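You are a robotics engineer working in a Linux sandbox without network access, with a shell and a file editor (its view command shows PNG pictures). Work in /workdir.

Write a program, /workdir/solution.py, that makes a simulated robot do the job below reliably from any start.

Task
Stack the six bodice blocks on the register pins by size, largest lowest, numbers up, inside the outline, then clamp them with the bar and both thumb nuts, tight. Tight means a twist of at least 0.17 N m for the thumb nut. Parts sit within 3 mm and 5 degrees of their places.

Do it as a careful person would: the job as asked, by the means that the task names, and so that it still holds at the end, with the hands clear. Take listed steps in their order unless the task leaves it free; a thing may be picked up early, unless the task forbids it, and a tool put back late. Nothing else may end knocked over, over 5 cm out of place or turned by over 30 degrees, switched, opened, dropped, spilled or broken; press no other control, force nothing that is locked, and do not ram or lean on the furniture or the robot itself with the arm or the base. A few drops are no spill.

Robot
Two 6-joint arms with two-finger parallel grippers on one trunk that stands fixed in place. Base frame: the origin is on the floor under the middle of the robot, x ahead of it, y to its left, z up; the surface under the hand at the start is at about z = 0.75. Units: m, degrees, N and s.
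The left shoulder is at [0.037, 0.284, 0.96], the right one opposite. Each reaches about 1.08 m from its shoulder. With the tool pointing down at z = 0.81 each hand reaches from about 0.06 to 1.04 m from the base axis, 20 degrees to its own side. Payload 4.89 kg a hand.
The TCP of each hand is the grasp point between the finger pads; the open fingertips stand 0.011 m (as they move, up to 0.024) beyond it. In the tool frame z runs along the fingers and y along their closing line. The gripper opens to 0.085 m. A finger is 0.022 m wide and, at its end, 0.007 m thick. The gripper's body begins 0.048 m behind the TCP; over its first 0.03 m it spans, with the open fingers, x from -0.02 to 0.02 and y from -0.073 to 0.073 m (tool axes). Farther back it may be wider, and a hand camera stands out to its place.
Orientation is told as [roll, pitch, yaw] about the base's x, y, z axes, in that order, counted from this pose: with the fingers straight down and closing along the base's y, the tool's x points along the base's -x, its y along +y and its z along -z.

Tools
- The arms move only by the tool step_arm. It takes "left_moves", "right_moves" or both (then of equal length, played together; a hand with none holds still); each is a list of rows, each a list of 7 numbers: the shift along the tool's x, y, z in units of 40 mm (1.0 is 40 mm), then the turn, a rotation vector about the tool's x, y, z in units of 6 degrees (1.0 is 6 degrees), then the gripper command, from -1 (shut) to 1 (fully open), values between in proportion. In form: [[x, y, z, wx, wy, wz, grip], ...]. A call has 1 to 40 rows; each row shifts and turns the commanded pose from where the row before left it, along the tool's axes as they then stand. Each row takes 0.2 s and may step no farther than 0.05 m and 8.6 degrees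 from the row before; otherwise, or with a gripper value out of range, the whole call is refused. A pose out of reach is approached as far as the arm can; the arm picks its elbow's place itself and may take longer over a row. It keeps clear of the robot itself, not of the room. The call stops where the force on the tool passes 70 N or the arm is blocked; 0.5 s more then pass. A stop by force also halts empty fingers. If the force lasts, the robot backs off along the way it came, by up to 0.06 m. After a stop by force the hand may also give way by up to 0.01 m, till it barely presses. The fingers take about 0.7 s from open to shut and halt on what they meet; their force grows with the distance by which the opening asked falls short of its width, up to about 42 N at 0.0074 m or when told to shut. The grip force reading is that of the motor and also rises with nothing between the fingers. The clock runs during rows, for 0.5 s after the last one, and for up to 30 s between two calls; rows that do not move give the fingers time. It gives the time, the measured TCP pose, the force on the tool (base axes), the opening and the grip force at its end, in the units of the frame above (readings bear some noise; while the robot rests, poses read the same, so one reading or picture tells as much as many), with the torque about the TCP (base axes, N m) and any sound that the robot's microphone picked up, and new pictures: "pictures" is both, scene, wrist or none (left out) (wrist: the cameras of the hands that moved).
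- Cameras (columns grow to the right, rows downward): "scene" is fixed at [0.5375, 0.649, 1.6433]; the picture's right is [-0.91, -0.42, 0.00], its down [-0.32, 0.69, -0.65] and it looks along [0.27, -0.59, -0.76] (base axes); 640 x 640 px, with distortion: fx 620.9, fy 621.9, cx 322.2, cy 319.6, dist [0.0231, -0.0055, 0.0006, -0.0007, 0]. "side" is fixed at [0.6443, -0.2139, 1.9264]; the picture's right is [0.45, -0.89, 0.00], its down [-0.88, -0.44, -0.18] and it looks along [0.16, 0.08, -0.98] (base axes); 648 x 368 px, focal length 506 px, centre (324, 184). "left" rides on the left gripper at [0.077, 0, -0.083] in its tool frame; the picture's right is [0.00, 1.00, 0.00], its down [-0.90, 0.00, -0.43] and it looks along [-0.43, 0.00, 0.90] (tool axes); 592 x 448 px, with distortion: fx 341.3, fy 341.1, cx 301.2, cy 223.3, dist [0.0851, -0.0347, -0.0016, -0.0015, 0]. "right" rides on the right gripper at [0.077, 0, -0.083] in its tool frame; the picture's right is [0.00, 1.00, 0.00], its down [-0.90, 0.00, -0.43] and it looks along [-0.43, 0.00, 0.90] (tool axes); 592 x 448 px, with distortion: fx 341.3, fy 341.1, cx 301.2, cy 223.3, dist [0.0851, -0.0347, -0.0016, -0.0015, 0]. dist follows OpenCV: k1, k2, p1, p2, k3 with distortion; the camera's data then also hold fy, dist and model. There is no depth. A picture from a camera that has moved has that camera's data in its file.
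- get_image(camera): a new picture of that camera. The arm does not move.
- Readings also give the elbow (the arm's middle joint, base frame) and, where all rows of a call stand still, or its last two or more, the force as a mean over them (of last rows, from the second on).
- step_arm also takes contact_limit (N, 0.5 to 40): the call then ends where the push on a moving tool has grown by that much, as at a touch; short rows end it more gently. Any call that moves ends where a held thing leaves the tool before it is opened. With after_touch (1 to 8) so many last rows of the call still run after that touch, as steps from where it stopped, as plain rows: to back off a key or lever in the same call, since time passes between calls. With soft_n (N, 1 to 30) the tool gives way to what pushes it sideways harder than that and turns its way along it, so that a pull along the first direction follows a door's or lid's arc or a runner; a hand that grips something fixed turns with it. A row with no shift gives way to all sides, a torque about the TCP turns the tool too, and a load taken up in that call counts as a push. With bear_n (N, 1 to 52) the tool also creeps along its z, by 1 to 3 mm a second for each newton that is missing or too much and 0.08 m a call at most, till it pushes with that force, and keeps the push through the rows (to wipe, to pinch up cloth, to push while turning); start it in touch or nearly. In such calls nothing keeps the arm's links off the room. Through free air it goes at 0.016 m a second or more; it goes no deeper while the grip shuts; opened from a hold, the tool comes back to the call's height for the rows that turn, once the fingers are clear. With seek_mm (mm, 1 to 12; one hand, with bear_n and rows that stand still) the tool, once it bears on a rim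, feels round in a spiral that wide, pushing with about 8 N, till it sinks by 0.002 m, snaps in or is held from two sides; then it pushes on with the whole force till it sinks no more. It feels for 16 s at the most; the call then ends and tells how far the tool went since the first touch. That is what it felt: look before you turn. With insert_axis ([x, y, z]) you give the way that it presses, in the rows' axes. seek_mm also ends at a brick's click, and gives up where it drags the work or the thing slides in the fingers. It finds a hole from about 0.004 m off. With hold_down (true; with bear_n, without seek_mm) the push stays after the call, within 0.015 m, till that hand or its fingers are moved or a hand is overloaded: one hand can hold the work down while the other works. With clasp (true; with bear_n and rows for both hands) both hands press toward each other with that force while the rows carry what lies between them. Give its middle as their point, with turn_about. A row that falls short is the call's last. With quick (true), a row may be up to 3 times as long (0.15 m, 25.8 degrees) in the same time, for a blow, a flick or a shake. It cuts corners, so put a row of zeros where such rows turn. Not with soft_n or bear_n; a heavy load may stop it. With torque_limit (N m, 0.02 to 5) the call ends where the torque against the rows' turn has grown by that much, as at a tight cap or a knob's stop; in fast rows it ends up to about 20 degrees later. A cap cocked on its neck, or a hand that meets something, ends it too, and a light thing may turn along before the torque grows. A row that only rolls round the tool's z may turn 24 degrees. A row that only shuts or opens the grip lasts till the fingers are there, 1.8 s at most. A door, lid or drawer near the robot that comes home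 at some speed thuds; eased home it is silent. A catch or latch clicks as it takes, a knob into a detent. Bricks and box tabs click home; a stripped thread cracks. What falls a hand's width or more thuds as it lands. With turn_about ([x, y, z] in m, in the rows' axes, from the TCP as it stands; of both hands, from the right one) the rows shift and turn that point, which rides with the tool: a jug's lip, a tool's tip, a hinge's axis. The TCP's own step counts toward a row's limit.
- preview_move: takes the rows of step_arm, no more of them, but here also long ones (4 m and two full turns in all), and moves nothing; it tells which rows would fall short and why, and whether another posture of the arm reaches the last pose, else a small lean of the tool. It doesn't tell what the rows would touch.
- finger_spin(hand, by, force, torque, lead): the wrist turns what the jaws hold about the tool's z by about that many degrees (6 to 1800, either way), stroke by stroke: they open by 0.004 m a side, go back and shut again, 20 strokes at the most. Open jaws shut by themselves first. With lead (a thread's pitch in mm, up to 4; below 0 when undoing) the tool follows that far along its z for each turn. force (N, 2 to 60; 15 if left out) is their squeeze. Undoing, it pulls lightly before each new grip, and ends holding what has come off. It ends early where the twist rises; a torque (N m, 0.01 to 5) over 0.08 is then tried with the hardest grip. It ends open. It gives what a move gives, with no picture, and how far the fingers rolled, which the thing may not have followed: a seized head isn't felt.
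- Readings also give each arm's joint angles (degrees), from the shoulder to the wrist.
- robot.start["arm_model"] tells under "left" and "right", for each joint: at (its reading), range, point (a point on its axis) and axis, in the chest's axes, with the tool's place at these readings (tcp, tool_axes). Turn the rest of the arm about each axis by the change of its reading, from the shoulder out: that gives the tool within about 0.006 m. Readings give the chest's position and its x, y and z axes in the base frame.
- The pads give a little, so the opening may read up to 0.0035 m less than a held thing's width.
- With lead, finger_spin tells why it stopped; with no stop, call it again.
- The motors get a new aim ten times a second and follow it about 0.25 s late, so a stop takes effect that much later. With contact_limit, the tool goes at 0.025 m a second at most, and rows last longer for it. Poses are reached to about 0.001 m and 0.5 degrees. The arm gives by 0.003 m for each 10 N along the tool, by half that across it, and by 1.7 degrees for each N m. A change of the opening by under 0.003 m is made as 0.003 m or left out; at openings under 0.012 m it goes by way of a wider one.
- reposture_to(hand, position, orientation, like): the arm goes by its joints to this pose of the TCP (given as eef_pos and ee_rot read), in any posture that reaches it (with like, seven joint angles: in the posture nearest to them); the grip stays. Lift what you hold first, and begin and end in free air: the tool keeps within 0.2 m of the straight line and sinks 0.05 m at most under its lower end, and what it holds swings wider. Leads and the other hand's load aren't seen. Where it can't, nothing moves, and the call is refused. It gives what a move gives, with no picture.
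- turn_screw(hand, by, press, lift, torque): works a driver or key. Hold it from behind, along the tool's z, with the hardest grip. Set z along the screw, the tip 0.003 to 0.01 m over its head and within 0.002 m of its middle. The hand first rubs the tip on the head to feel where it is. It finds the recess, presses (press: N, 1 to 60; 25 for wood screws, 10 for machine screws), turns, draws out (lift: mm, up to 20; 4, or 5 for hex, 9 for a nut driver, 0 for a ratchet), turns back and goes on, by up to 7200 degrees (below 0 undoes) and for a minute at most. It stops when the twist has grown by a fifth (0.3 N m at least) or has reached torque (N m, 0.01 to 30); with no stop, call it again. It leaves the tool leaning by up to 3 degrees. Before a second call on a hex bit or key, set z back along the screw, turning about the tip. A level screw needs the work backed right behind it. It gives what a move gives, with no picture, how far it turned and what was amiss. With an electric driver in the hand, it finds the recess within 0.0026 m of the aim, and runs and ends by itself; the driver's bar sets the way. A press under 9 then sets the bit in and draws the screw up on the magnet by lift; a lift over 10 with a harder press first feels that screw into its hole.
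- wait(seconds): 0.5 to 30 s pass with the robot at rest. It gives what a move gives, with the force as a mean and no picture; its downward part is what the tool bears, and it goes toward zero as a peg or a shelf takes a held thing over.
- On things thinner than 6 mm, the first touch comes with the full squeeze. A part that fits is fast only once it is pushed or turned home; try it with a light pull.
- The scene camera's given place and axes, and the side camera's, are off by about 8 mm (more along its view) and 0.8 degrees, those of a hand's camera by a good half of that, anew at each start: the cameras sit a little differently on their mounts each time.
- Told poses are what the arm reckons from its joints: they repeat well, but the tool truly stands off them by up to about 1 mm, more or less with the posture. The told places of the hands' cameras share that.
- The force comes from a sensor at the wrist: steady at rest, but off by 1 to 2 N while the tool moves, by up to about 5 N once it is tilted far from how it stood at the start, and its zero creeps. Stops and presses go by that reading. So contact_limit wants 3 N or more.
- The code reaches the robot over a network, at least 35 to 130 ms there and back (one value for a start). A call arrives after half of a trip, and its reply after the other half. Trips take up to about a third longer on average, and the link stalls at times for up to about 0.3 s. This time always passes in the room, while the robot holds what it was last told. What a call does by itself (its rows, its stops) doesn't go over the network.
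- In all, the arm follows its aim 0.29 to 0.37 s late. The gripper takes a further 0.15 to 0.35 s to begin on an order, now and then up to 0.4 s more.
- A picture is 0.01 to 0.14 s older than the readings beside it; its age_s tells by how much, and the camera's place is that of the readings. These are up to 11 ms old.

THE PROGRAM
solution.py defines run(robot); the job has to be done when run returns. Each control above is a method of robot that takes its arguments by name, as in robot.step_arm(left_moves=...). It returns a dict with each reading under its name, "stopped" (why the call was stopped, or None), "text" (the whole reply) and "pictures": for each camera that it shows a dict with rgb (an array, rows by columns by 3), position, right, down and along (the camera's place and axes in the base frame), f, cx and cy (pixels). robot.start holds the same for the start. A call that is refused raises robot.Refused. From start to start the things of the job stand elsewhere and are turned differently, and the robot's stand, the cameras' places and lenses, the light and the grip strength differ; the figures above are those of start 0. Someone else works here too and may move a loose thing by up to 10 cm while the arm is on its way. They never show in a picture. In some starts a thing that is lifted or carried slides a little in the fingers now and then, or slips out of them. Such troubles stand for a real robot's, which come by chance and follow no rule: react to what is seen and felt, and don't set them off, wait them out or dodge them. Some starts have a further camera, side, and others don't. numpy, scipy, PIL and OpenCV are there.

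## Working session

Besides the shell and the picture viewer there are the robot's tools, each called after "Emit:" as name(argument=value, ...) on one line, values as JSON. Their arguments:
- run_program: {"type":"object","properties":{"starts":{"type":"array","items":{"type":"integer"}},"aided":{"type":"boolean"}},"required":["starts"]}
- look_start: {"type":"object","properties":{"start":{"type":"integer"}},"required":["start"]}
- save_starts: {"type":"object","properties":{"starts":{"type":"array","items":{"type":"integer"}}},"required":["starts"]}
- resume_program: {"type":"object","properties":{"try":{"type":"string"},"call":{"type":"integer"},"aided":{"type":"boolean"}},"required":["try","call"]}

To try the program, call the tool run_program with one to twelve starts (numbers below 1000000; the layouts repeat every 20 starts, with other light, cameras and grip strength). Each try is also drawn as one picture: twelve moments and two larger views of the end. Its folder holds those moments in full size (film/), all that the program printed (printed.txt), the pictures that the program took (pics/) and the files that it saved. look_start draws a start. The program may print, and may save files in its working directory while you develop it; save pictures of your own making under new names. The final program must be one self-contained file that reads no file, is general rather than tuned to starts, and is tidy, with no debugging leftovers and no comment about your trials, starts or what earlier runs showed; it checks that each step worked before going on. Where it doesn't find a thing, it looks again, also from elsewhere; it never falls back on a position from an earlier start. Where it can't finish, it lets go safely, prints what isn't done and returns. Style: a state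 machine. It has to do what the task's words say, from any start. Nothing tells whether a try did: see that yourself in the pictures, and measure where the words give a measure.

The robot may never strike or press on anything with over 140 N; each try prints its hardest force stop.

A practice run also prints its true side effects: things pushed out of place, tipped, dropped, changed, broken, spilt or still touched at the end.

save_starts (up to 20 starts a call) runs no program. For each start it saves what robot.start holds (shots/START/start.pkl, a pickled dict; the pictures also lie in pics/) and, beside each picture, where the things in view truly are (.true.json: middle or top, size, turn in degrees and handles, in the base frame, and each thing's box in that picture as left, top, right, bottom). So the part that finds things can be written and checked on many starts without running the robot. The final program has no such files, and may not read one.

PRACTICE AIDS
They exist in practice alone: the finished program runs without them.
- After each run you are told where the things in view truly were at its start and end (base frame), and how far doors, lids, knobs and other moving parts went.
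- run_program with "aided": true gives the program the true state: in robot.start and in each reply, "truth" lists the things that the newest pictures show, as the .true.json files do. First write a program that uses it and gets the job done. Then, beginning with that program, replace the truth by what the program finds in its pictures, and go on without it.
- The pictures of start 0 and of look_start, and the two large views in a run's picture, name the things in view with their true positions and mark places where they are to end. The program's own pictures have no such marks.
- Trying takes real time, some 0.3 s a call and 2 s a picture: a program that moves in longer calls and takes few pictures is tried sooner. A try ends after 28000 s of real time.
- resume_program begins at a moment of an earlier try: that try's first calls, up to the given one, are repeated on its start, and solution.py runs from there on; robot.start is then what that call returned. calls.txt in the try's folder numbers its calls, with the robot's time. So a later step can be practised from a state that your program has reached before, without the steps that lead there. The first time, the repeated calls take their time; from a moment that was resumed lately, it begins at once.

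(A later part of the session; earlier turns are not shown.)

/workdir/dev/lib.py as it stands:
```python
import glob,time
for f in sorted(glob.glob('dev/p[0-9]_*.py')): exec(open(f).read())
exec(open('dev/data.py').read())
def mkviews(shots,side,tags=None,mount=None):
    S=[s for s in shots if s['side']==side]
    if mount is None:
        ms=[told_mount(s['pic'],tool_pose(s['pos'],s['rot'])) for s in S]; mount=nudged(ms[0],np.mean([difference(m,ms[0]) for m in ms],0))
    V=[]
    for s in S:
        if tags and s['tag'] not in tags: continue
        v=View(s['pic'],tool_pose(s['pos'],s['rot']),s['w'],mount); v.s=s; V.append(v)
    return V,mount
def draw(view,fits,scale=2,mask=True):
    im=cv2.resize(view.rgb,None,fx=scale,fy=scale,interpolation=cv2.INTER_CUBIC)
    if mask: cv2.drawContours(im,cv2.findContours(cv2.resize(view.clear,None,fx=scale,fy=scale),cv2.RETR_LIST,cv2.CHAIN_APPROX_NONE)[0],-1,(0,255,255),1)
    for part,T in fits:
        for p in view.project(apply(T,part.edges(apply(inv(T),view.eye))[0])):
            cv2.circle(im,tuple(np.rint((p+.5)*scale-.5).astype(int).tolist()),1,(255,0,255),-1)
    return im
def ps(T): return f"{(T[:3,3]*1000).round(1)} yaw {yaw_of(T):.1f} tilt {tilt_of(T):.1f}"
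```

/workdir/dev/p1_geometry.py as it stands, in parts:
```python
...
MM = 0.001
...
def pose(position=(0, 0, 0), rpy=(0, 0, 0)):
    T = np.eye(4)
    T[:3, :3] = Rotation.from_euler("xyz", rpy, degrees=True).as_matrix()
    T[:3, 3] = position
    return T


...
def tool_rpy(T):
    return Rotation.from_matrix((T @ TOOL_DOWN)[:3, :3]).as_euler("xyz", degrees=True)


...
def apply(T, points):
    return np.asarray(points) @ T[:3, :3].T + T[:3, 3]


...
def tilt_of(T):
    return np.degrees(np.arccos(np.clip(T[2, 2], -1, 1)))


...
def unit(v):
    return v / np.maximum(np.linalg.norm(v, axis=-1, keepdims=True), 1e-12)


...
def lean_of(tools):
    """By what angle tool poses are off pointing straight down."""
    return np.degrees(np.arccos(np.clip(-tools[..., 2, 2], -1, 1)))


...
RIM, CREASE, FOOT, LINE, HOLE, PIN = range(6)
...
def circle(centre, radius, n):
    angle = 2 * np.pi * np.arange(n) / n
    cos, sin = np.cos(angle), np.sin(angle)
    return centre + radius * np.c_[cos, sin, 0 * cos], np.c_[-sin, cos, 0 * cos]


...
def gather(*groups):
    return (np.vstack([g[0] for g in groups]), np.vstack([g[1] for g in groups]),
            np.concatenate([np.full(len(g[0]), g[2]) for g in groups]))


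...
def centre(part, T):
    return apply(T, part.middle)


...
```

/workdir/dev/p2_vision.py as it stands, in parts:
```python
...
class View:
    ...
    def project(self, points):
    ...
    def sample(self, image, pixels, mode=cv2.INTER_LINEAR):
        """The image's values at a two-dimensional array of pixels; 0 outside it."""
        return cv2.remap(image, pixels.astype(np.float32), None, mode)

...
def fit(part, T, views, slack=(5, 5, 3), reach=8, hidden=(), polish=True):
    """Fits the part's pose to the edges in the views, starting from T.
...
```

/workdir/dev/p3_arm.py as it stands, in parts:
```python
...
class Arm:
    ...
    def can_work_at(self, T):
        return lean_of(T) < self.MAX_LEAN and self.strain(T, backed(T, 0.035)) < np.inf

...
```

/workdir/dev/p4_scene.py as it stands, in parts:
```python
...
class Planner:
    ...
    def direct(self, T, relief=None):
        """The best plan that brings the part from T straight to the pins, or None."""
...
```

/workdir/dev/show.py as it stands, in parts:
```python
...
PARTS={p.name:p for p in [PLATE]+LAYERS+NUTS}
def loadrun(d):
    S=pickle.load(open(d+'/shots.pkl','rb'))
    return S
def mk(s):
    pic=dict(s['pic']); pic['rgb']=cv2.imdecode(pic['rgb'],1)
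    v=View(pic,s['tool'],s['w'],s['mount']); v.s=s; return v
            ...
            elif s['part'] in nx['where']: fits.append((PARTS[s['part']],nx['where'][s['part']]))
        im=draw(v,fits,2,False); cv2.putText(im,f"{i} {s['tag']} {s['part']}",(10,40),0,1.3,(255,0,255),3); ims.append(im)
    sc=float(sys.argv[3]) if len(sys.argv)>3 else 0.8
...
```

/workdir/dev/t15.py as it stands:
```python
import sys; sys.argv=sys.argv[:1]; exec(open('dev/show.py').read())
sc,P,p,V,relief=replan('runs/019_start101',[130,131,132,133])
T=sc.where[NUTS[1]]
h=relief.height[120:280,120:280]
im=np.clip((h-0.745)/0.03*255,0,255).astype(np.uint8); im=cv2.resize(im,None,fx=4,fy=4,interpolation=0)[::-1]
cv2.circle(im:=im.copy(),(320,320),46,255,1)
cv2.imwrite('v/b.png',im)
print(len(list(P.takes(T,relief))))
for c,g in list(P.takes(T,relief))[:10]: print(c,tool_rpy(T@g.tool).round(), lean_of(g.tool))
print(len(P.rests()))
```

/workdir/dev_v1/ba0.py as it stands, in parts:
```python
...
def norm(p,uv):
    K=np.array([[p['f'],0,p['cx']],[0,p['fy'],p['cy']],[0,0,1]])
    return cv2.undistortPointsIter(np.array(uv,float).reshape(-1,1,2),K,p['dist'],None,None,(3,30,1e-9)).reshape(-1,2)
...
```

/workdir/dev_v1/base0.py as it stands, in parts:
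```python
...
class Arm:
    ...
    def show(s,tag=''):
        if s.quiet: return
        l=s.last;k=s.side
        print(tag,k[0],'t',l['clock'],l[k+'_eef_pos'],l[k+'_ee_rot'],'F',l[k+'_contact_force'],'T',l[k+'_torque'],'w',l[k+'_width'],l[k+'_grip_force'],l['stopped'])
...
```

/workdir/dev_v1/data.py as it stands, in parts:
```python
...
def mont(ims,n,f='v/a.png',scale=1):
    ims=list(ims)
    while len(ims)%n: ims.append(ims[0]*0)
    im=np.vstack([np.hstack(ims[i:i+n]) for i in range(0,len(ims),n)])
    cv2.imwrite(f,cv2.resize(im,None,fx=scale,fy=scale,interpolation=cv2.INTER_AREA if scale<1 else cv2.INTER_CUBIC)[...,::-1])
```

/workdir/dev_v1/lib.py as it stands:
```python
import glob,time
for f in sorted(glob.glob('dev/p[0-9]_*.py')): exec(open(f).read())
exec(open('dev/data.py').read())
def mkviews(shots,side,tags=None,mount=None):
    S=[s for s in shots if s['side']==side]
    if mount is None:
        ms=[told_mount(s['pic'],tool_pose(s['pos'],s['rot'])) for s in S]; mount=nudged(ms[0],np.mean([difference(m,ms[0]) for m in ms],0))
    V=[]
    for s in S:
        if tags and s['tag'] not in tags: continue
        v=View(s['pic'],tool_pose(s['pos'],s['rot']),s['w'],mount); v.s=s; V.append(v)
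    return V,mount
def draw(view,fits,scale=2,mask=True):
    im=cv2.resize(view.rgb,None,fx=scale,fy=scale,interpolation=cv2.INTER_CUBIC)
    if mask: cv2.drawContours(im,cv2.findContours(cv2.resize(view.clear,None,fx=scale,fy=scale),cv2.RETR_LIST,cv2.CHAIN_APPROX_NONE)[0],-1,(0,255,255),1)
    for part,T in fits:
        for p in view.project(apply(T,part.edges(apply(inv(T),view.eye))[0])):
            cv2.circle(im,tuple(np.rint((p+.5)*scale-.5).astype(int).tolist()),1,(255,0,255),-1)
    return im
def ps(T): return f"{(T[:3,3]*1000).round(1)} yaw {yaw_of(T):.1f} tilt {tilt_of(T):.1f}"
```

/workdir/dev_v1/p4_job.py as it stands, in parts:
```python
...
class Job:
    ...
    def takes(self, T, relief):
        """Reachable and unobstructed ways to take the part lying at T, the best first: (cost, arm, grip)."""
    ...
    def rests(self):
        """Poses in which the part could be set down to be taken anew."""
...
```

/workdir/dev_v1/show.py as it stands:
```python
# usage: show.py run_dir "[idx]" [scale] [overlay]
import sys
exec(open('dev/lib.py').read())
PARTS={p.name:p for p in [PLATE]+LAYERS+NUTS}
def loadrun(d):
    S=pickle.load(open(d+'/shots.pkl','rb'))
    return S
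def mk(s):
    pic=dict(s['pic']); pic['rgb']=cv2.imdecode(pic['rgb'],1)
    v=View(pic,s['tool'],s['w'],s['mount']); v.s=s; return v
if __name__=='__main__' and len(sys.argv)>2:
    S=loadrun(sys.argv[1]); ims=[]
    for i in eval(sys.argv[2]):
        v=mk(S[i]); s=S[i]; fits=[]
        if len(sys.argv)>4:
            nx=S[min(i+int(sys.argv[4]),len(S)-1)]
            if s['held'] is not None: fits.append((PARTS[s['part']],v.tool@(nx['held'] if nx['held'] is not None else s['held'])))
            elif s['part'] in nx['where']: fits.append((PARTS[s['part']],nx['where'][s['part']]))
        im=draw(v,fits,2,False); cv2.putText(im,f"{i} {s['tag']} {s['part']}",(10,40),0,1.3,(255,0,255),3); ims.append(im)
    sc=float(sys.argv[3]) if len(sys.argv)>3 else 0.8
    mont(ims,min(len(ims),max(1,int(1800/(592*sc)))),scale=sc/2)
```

View /workdir/v/a.png

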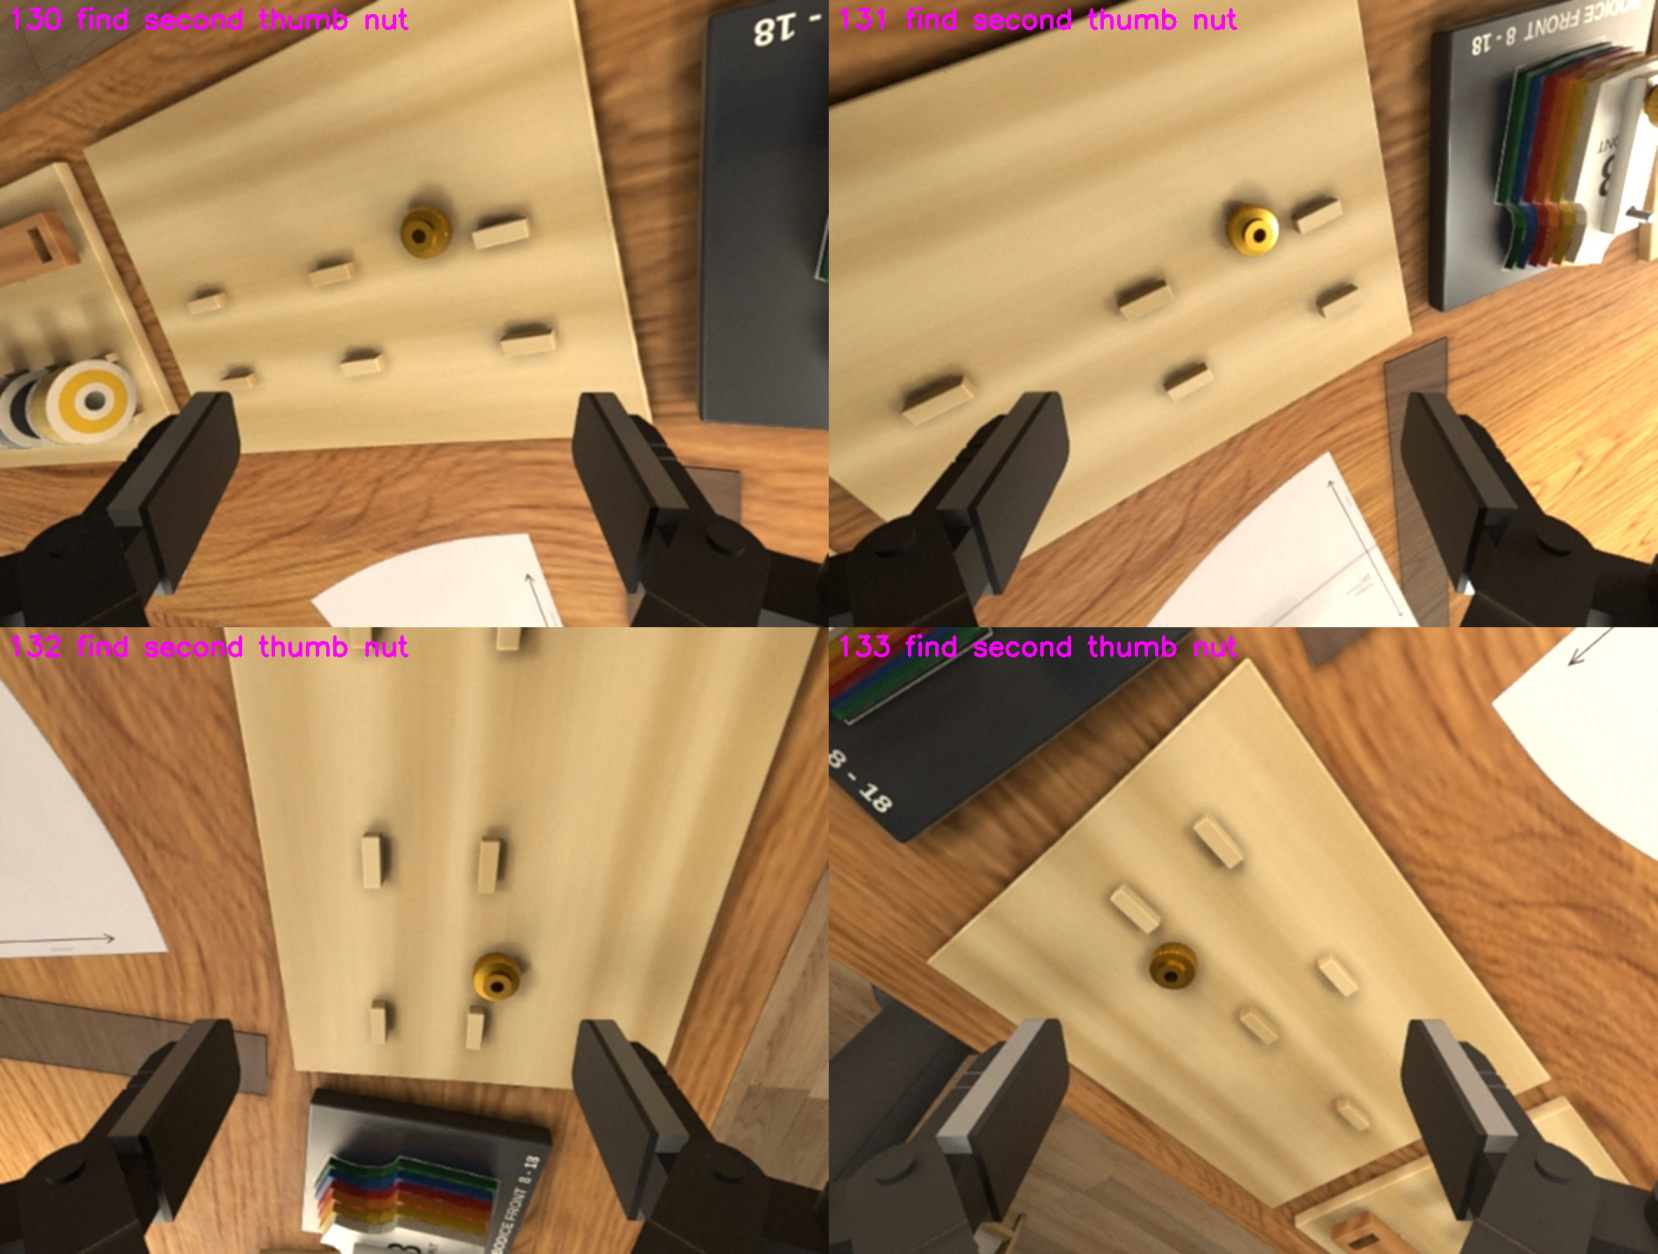

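View /workdir/v/b.png

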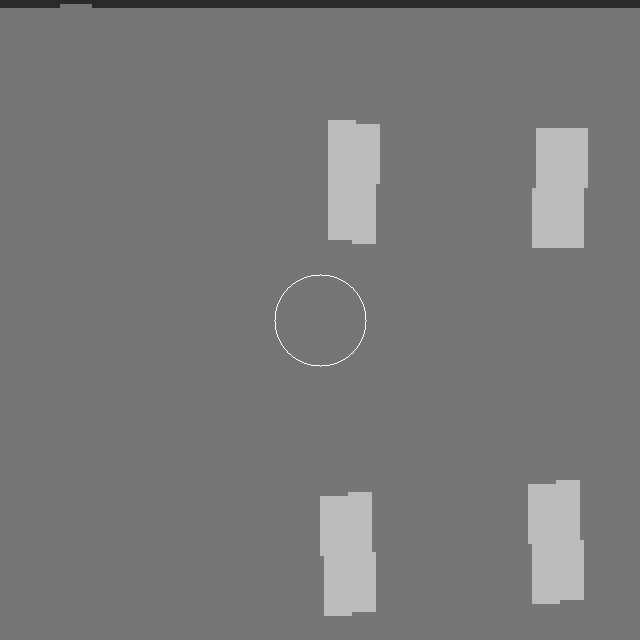

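```bash
cd /workdir && cat >> dev/t15.py <<'EOF'
for rest in P.rests():
    tk=list(itertools.islice(P.takes(T,relief,rest),600))
    ok=[(g,a.side) for _,g in tk for a in P.arms if a.can_work_at(T@g.tool) and a.can_work_at(rest@g.tool)]
    if tilt_of(rest)>45 and rest[1,3]>-50e-3 and rest[1,3]<0.1: print(ps(rest),len(tk),len(ok),bool(P.direct(rest)), len(list(P.takes(rest))))
print(sorted({(round(tool_rpy(g.tool)[1]),round(lean_of(g.tool)),round(g.cost)) for _,g in P.takes(T,relief)},key=lambda x:x[1])[:20])
print([ps(r) for r in P.rests()[::12]])
EOF
python3 dev/t15.py | tail -30
```

```text
runs/019_start101 second thumb nut True [790.2  20.2 759.9] yaw 180.0 tilt 177.4 1.5s
  plan 4.6s None
679
49.28307616106814 [  3.   0. -75.] 180.0
49.28307616106814 [  3.   1. -90.] 180.0
49.28307616106814 [   2.    1. -105.] 180.0
49.28307616106814 [   2.    2. -120.] 180.0
49.28307616106814 [   1.    2. -135.] 180.0
49.28307616106814 [   1.    3. -150.] 180.0
49.31350001804019 [ -3.  -0. 105.] 180.0
49.43154421761286 [-3. -1. 90.] 180.0
49.53947056448705 [-2. -1. 75.] 180.0
49.572463344453546 [-1.  5. 30.] 172.49999999999997
96
[832.4   5.6 771. ] yaw 0.0 tilt 90.0 8 0 False 1380
[831.7   8.  771. ] yaw 45.0 tilt 90.0 8 0 False 1380
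[830.    9.7 771. ] yaw 63.4 tilt 90.0 8 0 True 1380
[827.6  10.4 771. ] yaw 90.0 tilt 90.0 8 0 True 1380
[825.2   9.7 771. ] yaw 116.6 tilt 90.0 8 0 True 1380
[823.5   8.  771. ] yaw 138.4 tilt 90.0 8 0 True 1380
[822.9   5.6 771. ] yaw 180.0 tilt 90.0 8 0 True 1380
[823.5   3.2 771. ] yaw -129.1 tilt 90.0 8 0 True 1380
[825.2   1.5 771. ] yaw -104.0 tilt 90.0 8 0 True 1380
[827.6   0.9 771. ] yaw -90.0 tilt 90.0 8 0 True 1380
[830.    1.5 771. ] yaw -63.4 tilt 90.0 8 0 True 1380
[831.7   3.2 771. ] yaw -33.7 tilt 90.0 8 0 False 1380
[(-52, 128, 86), (-52, 128, 88), (-45, 135, 103), (45, 135, 57), (-45, 135, 102), (45, 135, 58), (38, 142, 58), (-38, 142, 110), (38, 142, 57), (-38, 142, 112), (30, 150, 55), (-30, 150, 97), (30, 150, 54), (-30, 150, 96), (30, 150, 58), (-30, 150, 93), (23, 157, 58), (-23, 157, 79), (-23, 157, 81), (23, 157, 54)]
['[827.6   5.6 773. ] yaw 0.0 tilt 0.0', '[826.3 -86.  773. ] yaw 0.0 tilt 0.0', '[875.  386.8 773. ] yaw 0.0 tilt 0.0', '[866.5 478.4 773. ] yaw 0.0 tilt 0.0', '[832.4   5.6 771. ] yaw 0.0 tilt 90.0', '[831.1 -86.  771. ] yaw 0.0 tilt 90.0', '[879.7 386.8 771. ] yaw 0.0 tilt 90.0', '[871.2 478.4 771. ] yaw 0.0 tilt 90.0']
```

```bash
cd /workdir && awk '/FIND first thumb nut/{f=1} f' runs/019_start114/log.txt | cut -c1-215 | grep -v "fit register" | sed -n '1,110p'
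```

```text
FIND first thumb nut #239 t564
    fit_nut first thumb nut [101, 102, 103, 104] sup 0.74 h 0.60 w 0.62 vis 1.00 [672.5  42.3 773.3] yaw -89.8 tilt 5.2 d [0. 0. 0. 0. 0. 0.]
    plan left rpy [  5.  -5. -45.] grip [-0. -7. 45.] [-1.6 -1.6 12.7] joints [-22.  89. -24.] rest False cpu 1.9
PICK first thumb nut #243 t580
    fit first thumb nut [105, 106] sup 0.73 h 0.64 w 0.72 vis 1.00 [672.7  41.8 773.2] yaw -89.6 tilt 4.9 d [ 0.2 -0.5 -0.1 -0.2  0.1  0.2]
    #249 l t596 to [670.7  42.4 785.9] el 89 err [ 0.7 -0.2  0.   0.1  0.1  0.2] F [-0.2, 0.3, 0.5] w 0.0379 g 0.1 5 
    #252 l t600 to [670.7  42.4 885. ] el 86 err [ 0.4 -0.2 -0.9  0.1  0.1  0.2] F [0.1, 0.5, -0.1] w 0.0 g 33.8  row 4 (left hand): the held thing left the tool; the commanded p
  !! Setback('the left arm did not get there: stopped in row 4 (left hand): the held thing left the tool; the commanded pose is now the measured one')
RECOVER first thumb nut #252 t600
FIND first thumb nut #252 t600
    fit_nut first thumb nut [107, 108, 109, 110] sup 0.65 h 0.27 w 0.55 vis 1.00 [702.7  69.5 760.2] yaw 180.0 tilt 178.3 d [0. 0. 0. 0. 0. 0.]
    plan left rpy [ 1. 51. 31.] grip [180. -52. 150.] [-11.    6.3 -24.6] joints [-8. 37. 27.] rest [780.3   9.7 771. ] yaw 63.4 tilt 90.0 cpu 4.5
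PICK first thumb nut #257 t619
    fit first thumb nut [111, 112] sup 0.53 h 0.09 w 0.51 vis 1.00 [702.4  69.5 759.2] yaw -179.9 tilt 178.4 d [-0.3  0.  -1.   0.   0.   0.1]
FIND first thumb nut #261 t637
    fit_nut first thumb nut [113, 114, 115, 116] sup 0.59 h 0.37 w 0.50 vis 1.00 [701.9  71.6 769.3] yaw 121.4 tilt 23.8 d [0. 0. 0. 0. 0. 0.]
    plan left rpy [ -2.   9. 106.] grip [  0. -15. -15.] [-5.1  1.4 15.1] joints [-16.  88. 122.] rest False cpu 1.7
PICK first thumb nut #268 t658
    fit first thumb nut [117, 118] sup 0.56 h 0.59 w 0.53 vis 1.00 [702.2  71.6 769. ] yaw 120.1 tilt 23.7 d [ 0.3 -0.1 -0.3  0.1  0.1 -1.3]
    #274 l t677 to [701.4  72.6 785. ] el 88 err [ 0.5  0.  -0.5 -0.  -0.1  0. ] F [-0.1, 0.4, 1.2] w 0.0379 g 0.0 5 
ALIGN first thumb nut #277 t682
    best_fit first thumb nut [120] sup 0.50 h 0.52 w 0.50 vis 0.65 [943.2 250.5 873.9] yaw 12.2 tilt 14.0 d [-5.1 -0.1  5.8  0.8 -0.9 -0.4]
    best_fit first thumb nut [121] sup 0.48 h 0.88 w 0.48 vis 0.61 [936.7 179.5 841.7] yaw 12.6 tilt 19.9 d [ -1.8   0.3   2.4  -2.9 -19.8  -0.3]
INSERT first thumb nut #281 t692
    #282 l t694 to [943.7 179.7 845.3] el 0 err [-1.7  0.1  2.2 -0.8 -5.5  0. ] F [-0.3, 0.8, 2.1] w 0.024 g 41.7  
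  !! Setback('the left arm did not get there: it fell short')
RECOVER first thumb nut #282 t694
ALIGN first thumb nut #284 t697
    best_fit first thumb nut [123] sup 0.60 h 0.59 w 0.60 vis 0.71 [884.6 130.8 880.4] yaw 165.0 tilt 34.3 d [ 1.6 -1.2  3.1 15.6 23.7 -0.1]
    #288 l t709 to [931.5 184.4 840. ] el 68 err [ 0.4 -0.3  6.   0.2 -0.3 -0.1] F [-0.2, 1.5, 0.0] w 0.024 g 41.9 10 row 7 (left hand): the force on the tool changed by as much as w
  !! Setback("the left arm did not get there: stopped in row 7 (left hand): the force on the tool changed by as much as was asked; the commanded pose now lies on the row's line, as far along as the tool got")
RECOVER first thumb nut #288 t709
ALIGN first thumb nut #290 t712
SET_DOWN first thumb nut #290 t712
    #293 l t722 to [783.7  11.2 760.9] el 35 err [-0.1 -0.2 25.1 -0.1  0.2  0.1] F [-0.2, 0.1, 0.9] w 0.024 g 41.9 4 row 9 (left hand): the force on the tool changed by as much as w
    #295 l t725 to [789.8  16.8 798.4] el 32 err [-0.7 -0.  -0.4  0.   0.   0. ] F [0.1, 0.7, 0.3] w 0.0384 g 0.0  
FIND first thumb nut #297 t728
    fit_nut first thumb nut [124, 125, 126, 127] sup 0.61 h 0.36 w 0.55 vis 1.00 [774.4   2.9 769.2] yaw 91.4 tilt 20.1 d [0. 0. 0. 0. 0. 0.]
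    plan left rpy [-0.  5. 76.] grip [  0. -15. -15.] [-5.1  1.4 15.1] joints [-19.  59.  95.] rest False cpu 1.7
PICK first thumb nut #302 t747
    fit first thumb nut [128, 129] sup 0.57 h 0.75 w 0.50 vis 1.00 [774.4   3.3 769.4] yaw 91.7 tilt 19.9 d [-0.   0.4  0.2  0.1 -0.   0.3]
    #308 l t765 to [774.3   3.4 785.4] el 59 err [ 0.3  0.6 -0.  -0.2 -0.1 -0.2] F [0.1, 0.4, 1.6] w 0.0379 g 0.0 5 
ALIGN first thumb nut #311 t770
    best_fit first thumb nut [131] sup 0.70 h 0.18 w 0.70 vis 0.64 [942.8 252.2 871.2] yaw 12.2 tilt 1.9 d [ -3.8   0.5   1.6  -1.4 -16.8   0. ]
ALIGN first thumb nut #313 t775
    best_fit first thumb nut [133] sup 0.49 h 0.94 w 0.49 vis 0.60 [908.8 122.9 874.2] yaw -137.9 tilt 3.0 d [-0.1 -0.1  3.6  1.   1.2 -0. ]
    best_fit first thumb nut [134] sup 0.42 h 0.36 w 0.42 vis 0.62 [947.8 185.  844.7] yaw -138.2 tilt 5.9 d [ 9.7  4.6  3.9 -1.7 -5.5 -0.4]
ALIGN first thumb nut #317 t787
    best_fit first thumb nut [136] sup 0.41 h 0.78 w 0.41 vis 0.60 [913.7 134.5 875.6] yaw -122.9 tilt 1.1 d [ 0.6  0.5  0.8  1.1 -2.3 -0.1]
SET_DOWN first thumb nut #321 t793
    #324 l t805 to [780.6   4.5 771.5] el 52 err [ 0.7  0.  14.2  0.  -0.   0.3] F [-0.4, 0.9, 2.0] w 0.0236 g 42.0 4 row 15 (left hand): the force on the tool changed by as much as 
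    #326 l t808 to [781.7   3.8 800.7] el 50 err [ 0.1 -0.2  0.2  0.   0.   0. ] F [-0.6, 0.9, 0.8] w 0.0384 g 0.0  
FIND first thumb nut #328 t811
    fit_nut first thumb nut [137, 138, 139, 140] sup 0.61 h 0.38 w 0.55 vis 1.00 [781.    6.8 769.6] yaw 29.1 tilt 17.2 d [0. 0. 0. 0. 0. 0.]
    plan left rpy [ 1.  2. 44.] grip [  0. -15.  15.] [-4.8 -1.3 13.7] joints [-20.  53.  65.] rest False cpu 1.6
PICK first thumb nut #333 t829
    fit first thumb nut [141, 142] sup 0.60 h 0.73 w 0.50 vis 1.00 [780.8   6.7 770.4] yaw 30.8 tilt 17.0 d [-0.2 -0.2  0.8  0.1 -0.2  1.8]
    #339 l t847 to [780.5   6.  784.9] el 53 err [-0.5 -0.1 -0.2 -0.  -0.2  0.1] F [-0.4, 1.1, 1.3] w 0.0379 g 0.0 5 
ALIGN first thumb nut #342 t852
    best_fit first thumb nut [144] sup 0.40 h 1.00 w 0.40 vis 0.62 [946.3 250.6 874.9] yaw -17.9 tilt 3.6 d [ -0.8   0.3   2.9  -1.9 -18.3  -0. ]
SET_DOWN first thumb nut #344 t856
    #347 l t866 to [772.9   4.4 774.5] el 69 err [-0.6 -0.2 12.7  0.3 -0.1 -0.1] F [-0.4, 1.3, 1.4] w 0.024 g 41.5 4 row 14 (left hand): the force on the tool changed by as much as 
    #349 l t869 to [768.5   3.2 801.7] el 69 err [-0.2 -0.1  0.1  0.   0.   0. ] F [-0.8, 1.5, -0.1] w 0.0384 g 0.1  
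FIND first thumb nut #351 t872
    fit_nut first thumb nut [145, 146, 147, 148] sup 0.61 h 0.40 w 0.54 vis 1.00 [780.    7.1 769.2] yaw 28.5 tilt 19.8 d [0. 0. 0. 0. 0. 0.]
    plan left rpy [-0.  5. 44.] grip [  0. -15.  15.] [-5.1 -1.4 15.1] joints [-19.  54.  64.] rest False cpu 1.6
PICK first thumb nut #356 t890
    fit first thumb nut [149, 150] sup 0.58 h 0.74 w 0.49 vis 1.00 [780.2   7.2 769.4] yaw 26.3 tilt 19.5 d [ 0.1  0.1  0.2  0.2 -0.2 -2.2]
    #362 l t908 to [780.2   7.3 785.4] el 54 err [ 0.2  0.  -0.7  0.1  0.3  0.2] F [0.0, 1.3, 1.1] w 0.0379 g 0.0 5 
ALIGN first thumb nut #365 t912
    best_fit first thumb nut [152] sup 0.51 h 0.57 w 0.51 vis 0.64 [946.8 251.9 868.8] yaw -17.9 tilt 11.3 d [-0.5 -0.1  1.3 -0.8 -3.6  0.2]
    best_fit first thumb nut [153] sup 0.41 h 0.53 w 0.41 vis 0.61 [937.4 181.2 838.4] yaw -18.0 tilt 0.4 d [-0.1  0.1  0.1  0.5 -0.1 -0. ]
ALIGN first thumb nut #369 t921
    best_fit first thumb nut [155] sup 0.51 h 0.58 w 0.51 vis 0.63 [943.3 252.7 869.2] yaw -18.0 tilt 11.2 d [-0.2  0.   0.3 -1.8 -0.4  0.6]
    best_fit first thumb nut [156] sup 0.45 h 0.54 w 0.45 vis 0.64 [938.1 181.4 838.9] yaw -17.7 tilt 2.5 d [ 0.1 -0.1 -0.3  2.5  0.3 -0. ]
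INSERT first thumb nut #375 t932
    #376 l t933 to [935.3 180.1 852.1] el 42 err [ 0.4  0.2  0.1 -0.   0.1 -0.2] F [-0.6, 1.1, 0.1] w 0.0236 g 42.1  
    #377 l t936 to [935.3 180.1 843.1] el 43 err [ 0.2  0.1  3.4 -0.  -0.  -0.2] F [-1.9, 1.3, 7.4] w 0.0236 g 42.2 10 
    #378 l t938 to [935.3 180.1 854.1] el 42 err [-0.   0.3 -0.7 -0.   0.1 -0.2] F [-0.4, 1.1, -0.2] w 0.0236 g 41.7  
ALIGN first thumb nut #378 t938
    best_fit first thumb nut [158] sup 0.47 h 0.58 w 0.47 vis 0.63 [944.7 251.7 870.4] yaw -18.5 tilt 11.4 d [-0.2  0.1  0.4 -1.1  0.1  0.4]
    best_fit first thumb nut [159] sup 0.48 h 0.56 w 0.48 vis 0.63 [937.8 180.  840.1] yaw -18.4 tilt 1.0 d [-0.5  0.1  0.2  0.5  0.7 -0. ]
INSERT first thumb nut #384 t948
    #385 l t949 to [935.9 179.9 851.4] el 43 err [-0.4 -0.1 -0.2  0.2  0.2  0.3] F [-0.2, 1.4, 0.3] w 0.0236 g 41.6  
    #386 l t952 to [935.9 179.9 842.4] el 43 err [-0.4 -0.2  4.3  0.2 -0.1  0.3] F [-2.7, 1.4, 8.7] w 0.0236 g 42.3 10 
    #387 l t954 to [935.9 179.9 853.4] el 43 err [-0.3 -0.4 -0.6  0.2  0.1  0.3] F [0.0, 0.7, -0.2] w 0.0236 g 42.0  
ALIGN first thumb nut #387 t954
SET_DOWN first thumb nut #387 t954
    #392 l t965 to [775.6   4.8 774. ] el 66 err [ 1.   0.6 13.8  0.4 -0.1 -0.1] F [-0.4, 1.1, 1.2] w 0.0236 g 42.0 4 row 14 (left hand): the force on the tool changed by as much as 
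    #394 l t968 to [773.7   4.3 802.5] el 65 err [-0.8  0.2  0.   0.  -0.1 -0. ] F [-0.3, 1.2, 0.1] w 0.0384 g 0.1  
FIND first thumb nut #396 t971
    fit_nut first thumb nut [160, 161, 162, 163] sup 0.63 h 0.38 w 0.52 vis 1.00 [782.    8.1 769.4] yaw 28.6 tilt 17.2 d [0. 0. 0. 0. 0. 0.]
    plan left rpy [-1.  2. 45.] grip [  0. -15.  15.] [-4.8 -1.3 13.7] joints [-20.  56.  64.] rest False cpu 1.6
PICK first thumb nut #401 t989
    fit first thumb nut [164, 165] sup 0.58 h 0.71 w 0.48 vis 1.00 [782.1   8.3 770.2] yaw 28.4 tilt 17.0 d [ 0.1  0.2  0.9  0.1 -0.1 -0.3]
    #407 l t1007 to [781.4   8.  784.8] el 56 err [-0.5 -0.3  0.2  0.   0.1  0.3] F [-0.3, 0.4, 1.1] w 0.0379 g 0.1 5 
ALIGN first thumb nut #410 t1012
    best_fit first thumb nut [167] sup 0.71 h 0.19 w 0.71 vis 0.62 [944.2 250.9 869.4] yaw -17.7 tilt 1.1 d [ -2.4   0.1  -0.    0.1 -15.5  -0.1]
FINISH first thumb nut #412 t1016
SET_DOWN first thumb nut #412 t1016
    #415 l t1027 to [778.5   6.1 775.7] el 56 err [-0.2 -1.1  9.5 -0.   0.3  0.1] F [-0.5, 1.1, 0.8] w 0.0236 g 41.6 4 row 18 (left hand): the force on the tool changed by as much as 
    #417 l t1030 to [778.5   5.2 800.2] el 55 err [-0.2 -0.1  0.1  0.   0.   0. ] F [-0.7, 0.8, 0.5] w 0.0376 g 0.1  
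```

```bash
cd /workdir && cat > dev/crop.py <<'EOF'
# usage: crop.py run "[idx]" [half] : zoomed crops round the current part
import sys; A=sys.argv[:]; sys.argv=sys.argv[:1]; exec(open('dev/show.py').read())
def crop(v,P,half=40,k=5,fits=()):
    u,w=np.rint(v.project(P)).astype(int)
    im=draw(v,fits,k,False); im=cv2.copyMakeBorder(im,half*k,half*k,half*k,half*k,0)
    u=np.clip(u,0,591); w=np.clip(w,0,447)
    return im[w*k:(w+2*half)*k,u*k:(u+2*half)*k].copy()
if len(A)>2:
    S=loadrun(A[1]); ims=[]; half=int(A[3]) if len(A)>3 else 40
    for i in eval(A[2]):
        s=S[i]; v=mk(s); part=PARTS[s['part']]
        T=v.tool@s['held'] if s['held'] is not None else s['where'][s['part']]
        im=crop(v,centre(part,T),half,max(1,200//half)); cv2.putText(im,f"{i} {s['tag']}",(5,25),0,0.8,(255,0,255),2); ims.append(im)
    mont(ims,4,scale=1)
EOF
python3 dev/crop.py runs/019_start114 "[113,114,115,116,137,138,139,140,141,142,144,131]" 45
```

```text
(no output)
```

View /workdir/v/a.png

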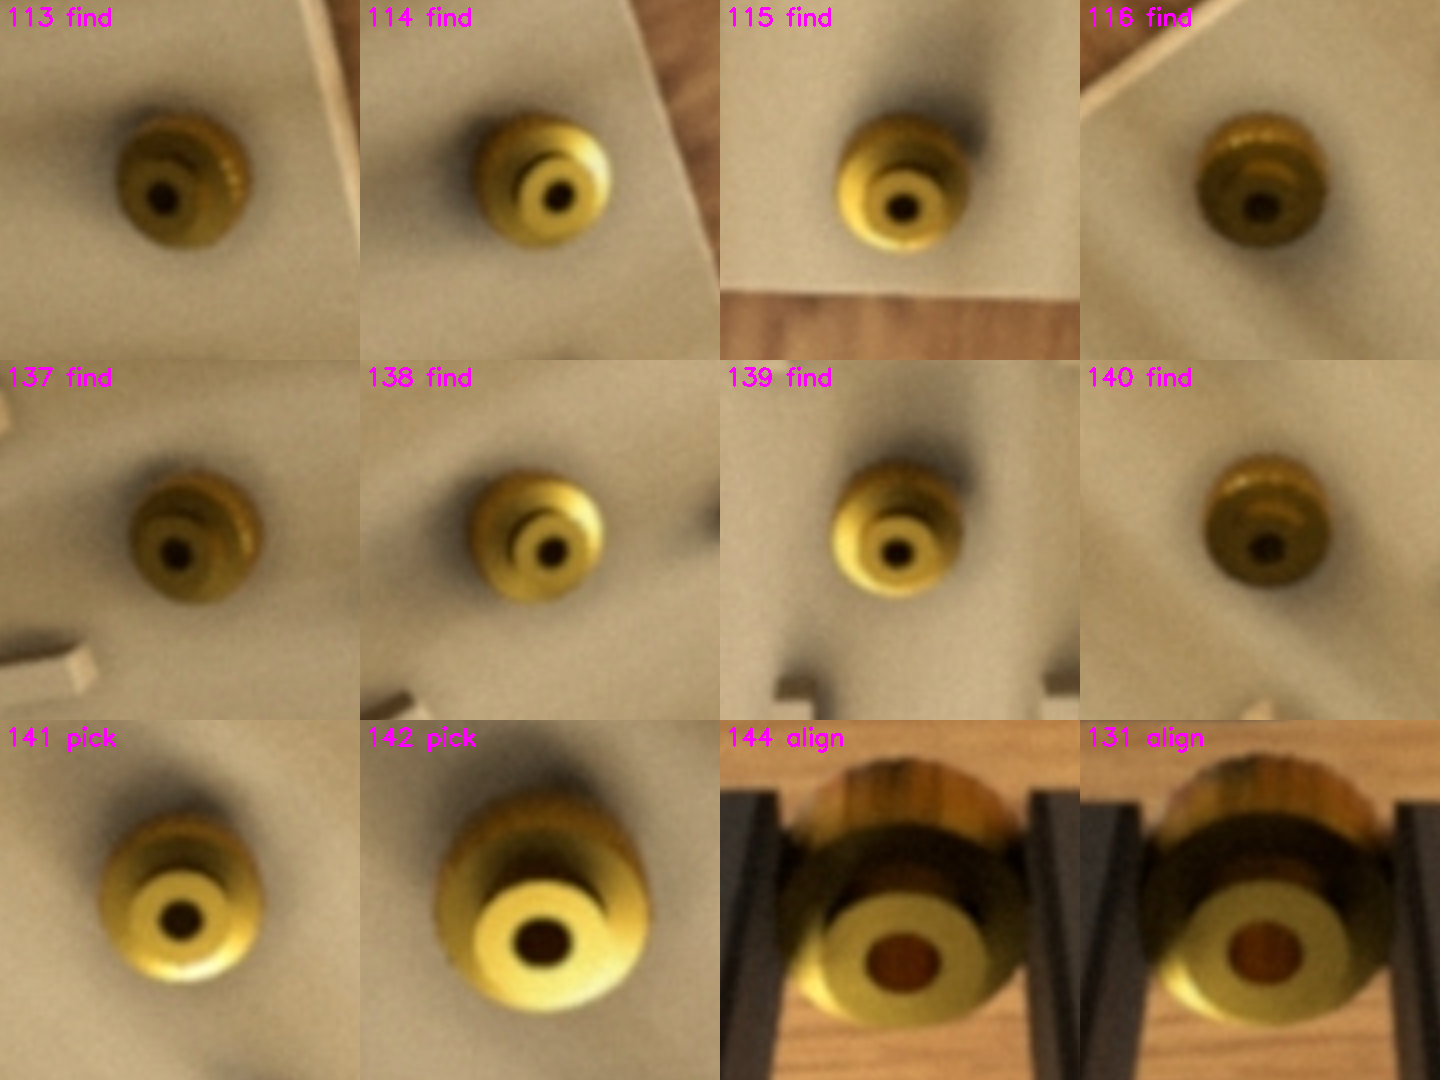

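```bash
cd /workdir && cat > dev/t16.py <<'EOF'
import sys; sys.argv=sys.argv[:1]; exec(open('dev/crop.py').read())
class Ring:
    def edges(self,eye): return gather(circle(np.zeros(3),3.1*MM,24)+(HOLE,))
S=loadrun('runs/019_start114'); S1=loadrun('runs/019_start101')
sets=[[mk(S[i]) for i in r] for r in (range(113,119),range(137,143),range(145,151),range(160,166))]+[[mk(S1[i]) for i in range(130,138)]]
starts=[(702,70),(781,6),(780,6),(782,7),(790.2,20.2)]
rs=np.arange(2,13.1,0.1); zs=np.arange(-15,1.1,0.25); M=np.zeros((len(zs),len(rs)))
for V,st in zip(sets,starts):
    best=None
    for dx in (-2,0,2):
      for dy in (-2,0,2):
        f=fit(Ring(),pose([(st[0]+dx)*MM,(st[1]+dy)*MM,0.773]),V,(3,3,0.01),5)
        if best is None or f.support>best.support: best=f
    print(ps(best.pose),best.support)
    T=best.pose
    for v in V:
        gx,gy=cv2.Sobel(v.lab,-1,1,0)/8,cv2.Sobel(v.lab,-1,0,1)/8
        for iz,z in enumerate(zs):
            a=np.linspace(0,2*np.pi,48,endpoint=False)
            P=np.stack([rs[:,None]*np.cos(a),rs[:,None]*np.sin(a),z+0*rs[:,None]*a],-1)*MM
            Tn=np.stack([-np.sin(a),np.cos(a),0*a],-1)*1e-4
            p=v.project(apply(T,P)); t=unit(v.project(apply(T,P+Tn))-p)
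            g=v.sample(gx,p)*t[...,1:2]-v.sample(gy,p)*t[...,0:1]
            M[iz]+=np.sqrt(np.linalg.norm(g,axis=2)).mean(1)
im=cv2.applyColorMap(((M-M.min())/(M.max()-M.min())*255).astype(np.uint8),cv2.COLORMAP_JET)[::-1]
im=cv2.resize(im,None,fx=8,fy=10,interpolation=0)
for r in range(2,14): cv2.putText(im,str(r),(int((r-2)*80),20),0,0.6,(255,255,255),1); cv2.line(im,(int((r-2)*80+4),0),(int((r-2)*80+4),700),(255,255,255),1)
for z in range(-14,1,2): y=int((1-z)*40+5); cv2.putText(im,str(z),(0,y),0,0.6,(255,255,255),1); cv2.line(im,(0,y),(900,y),(255,255,255),1)
cv2.imwrite('v/b.png',im)
EOF
python3 dev/t16.py; python3 dev/crop.py runs/019_start101 "[118,119,120,121,122,123,125,126]" 45
```

```text
[702.5  69.7 773.6] yaw 0.0 tilt 0.0 0.6729792128121375
[779.9   5.7 773.3] yaw 0.0 tilt 0.0 0.6259727693072041
[779.1   5.9 773.3] yaw 0.0 tilt 0.0 0.6050141965106552
[781.    7.  773.5] yaw 0.0 tilt 0.0 0.6282077691726081
[789.6  20.  773.6] yaw 0.0 tilt 0.0 0.8285035829030973
```

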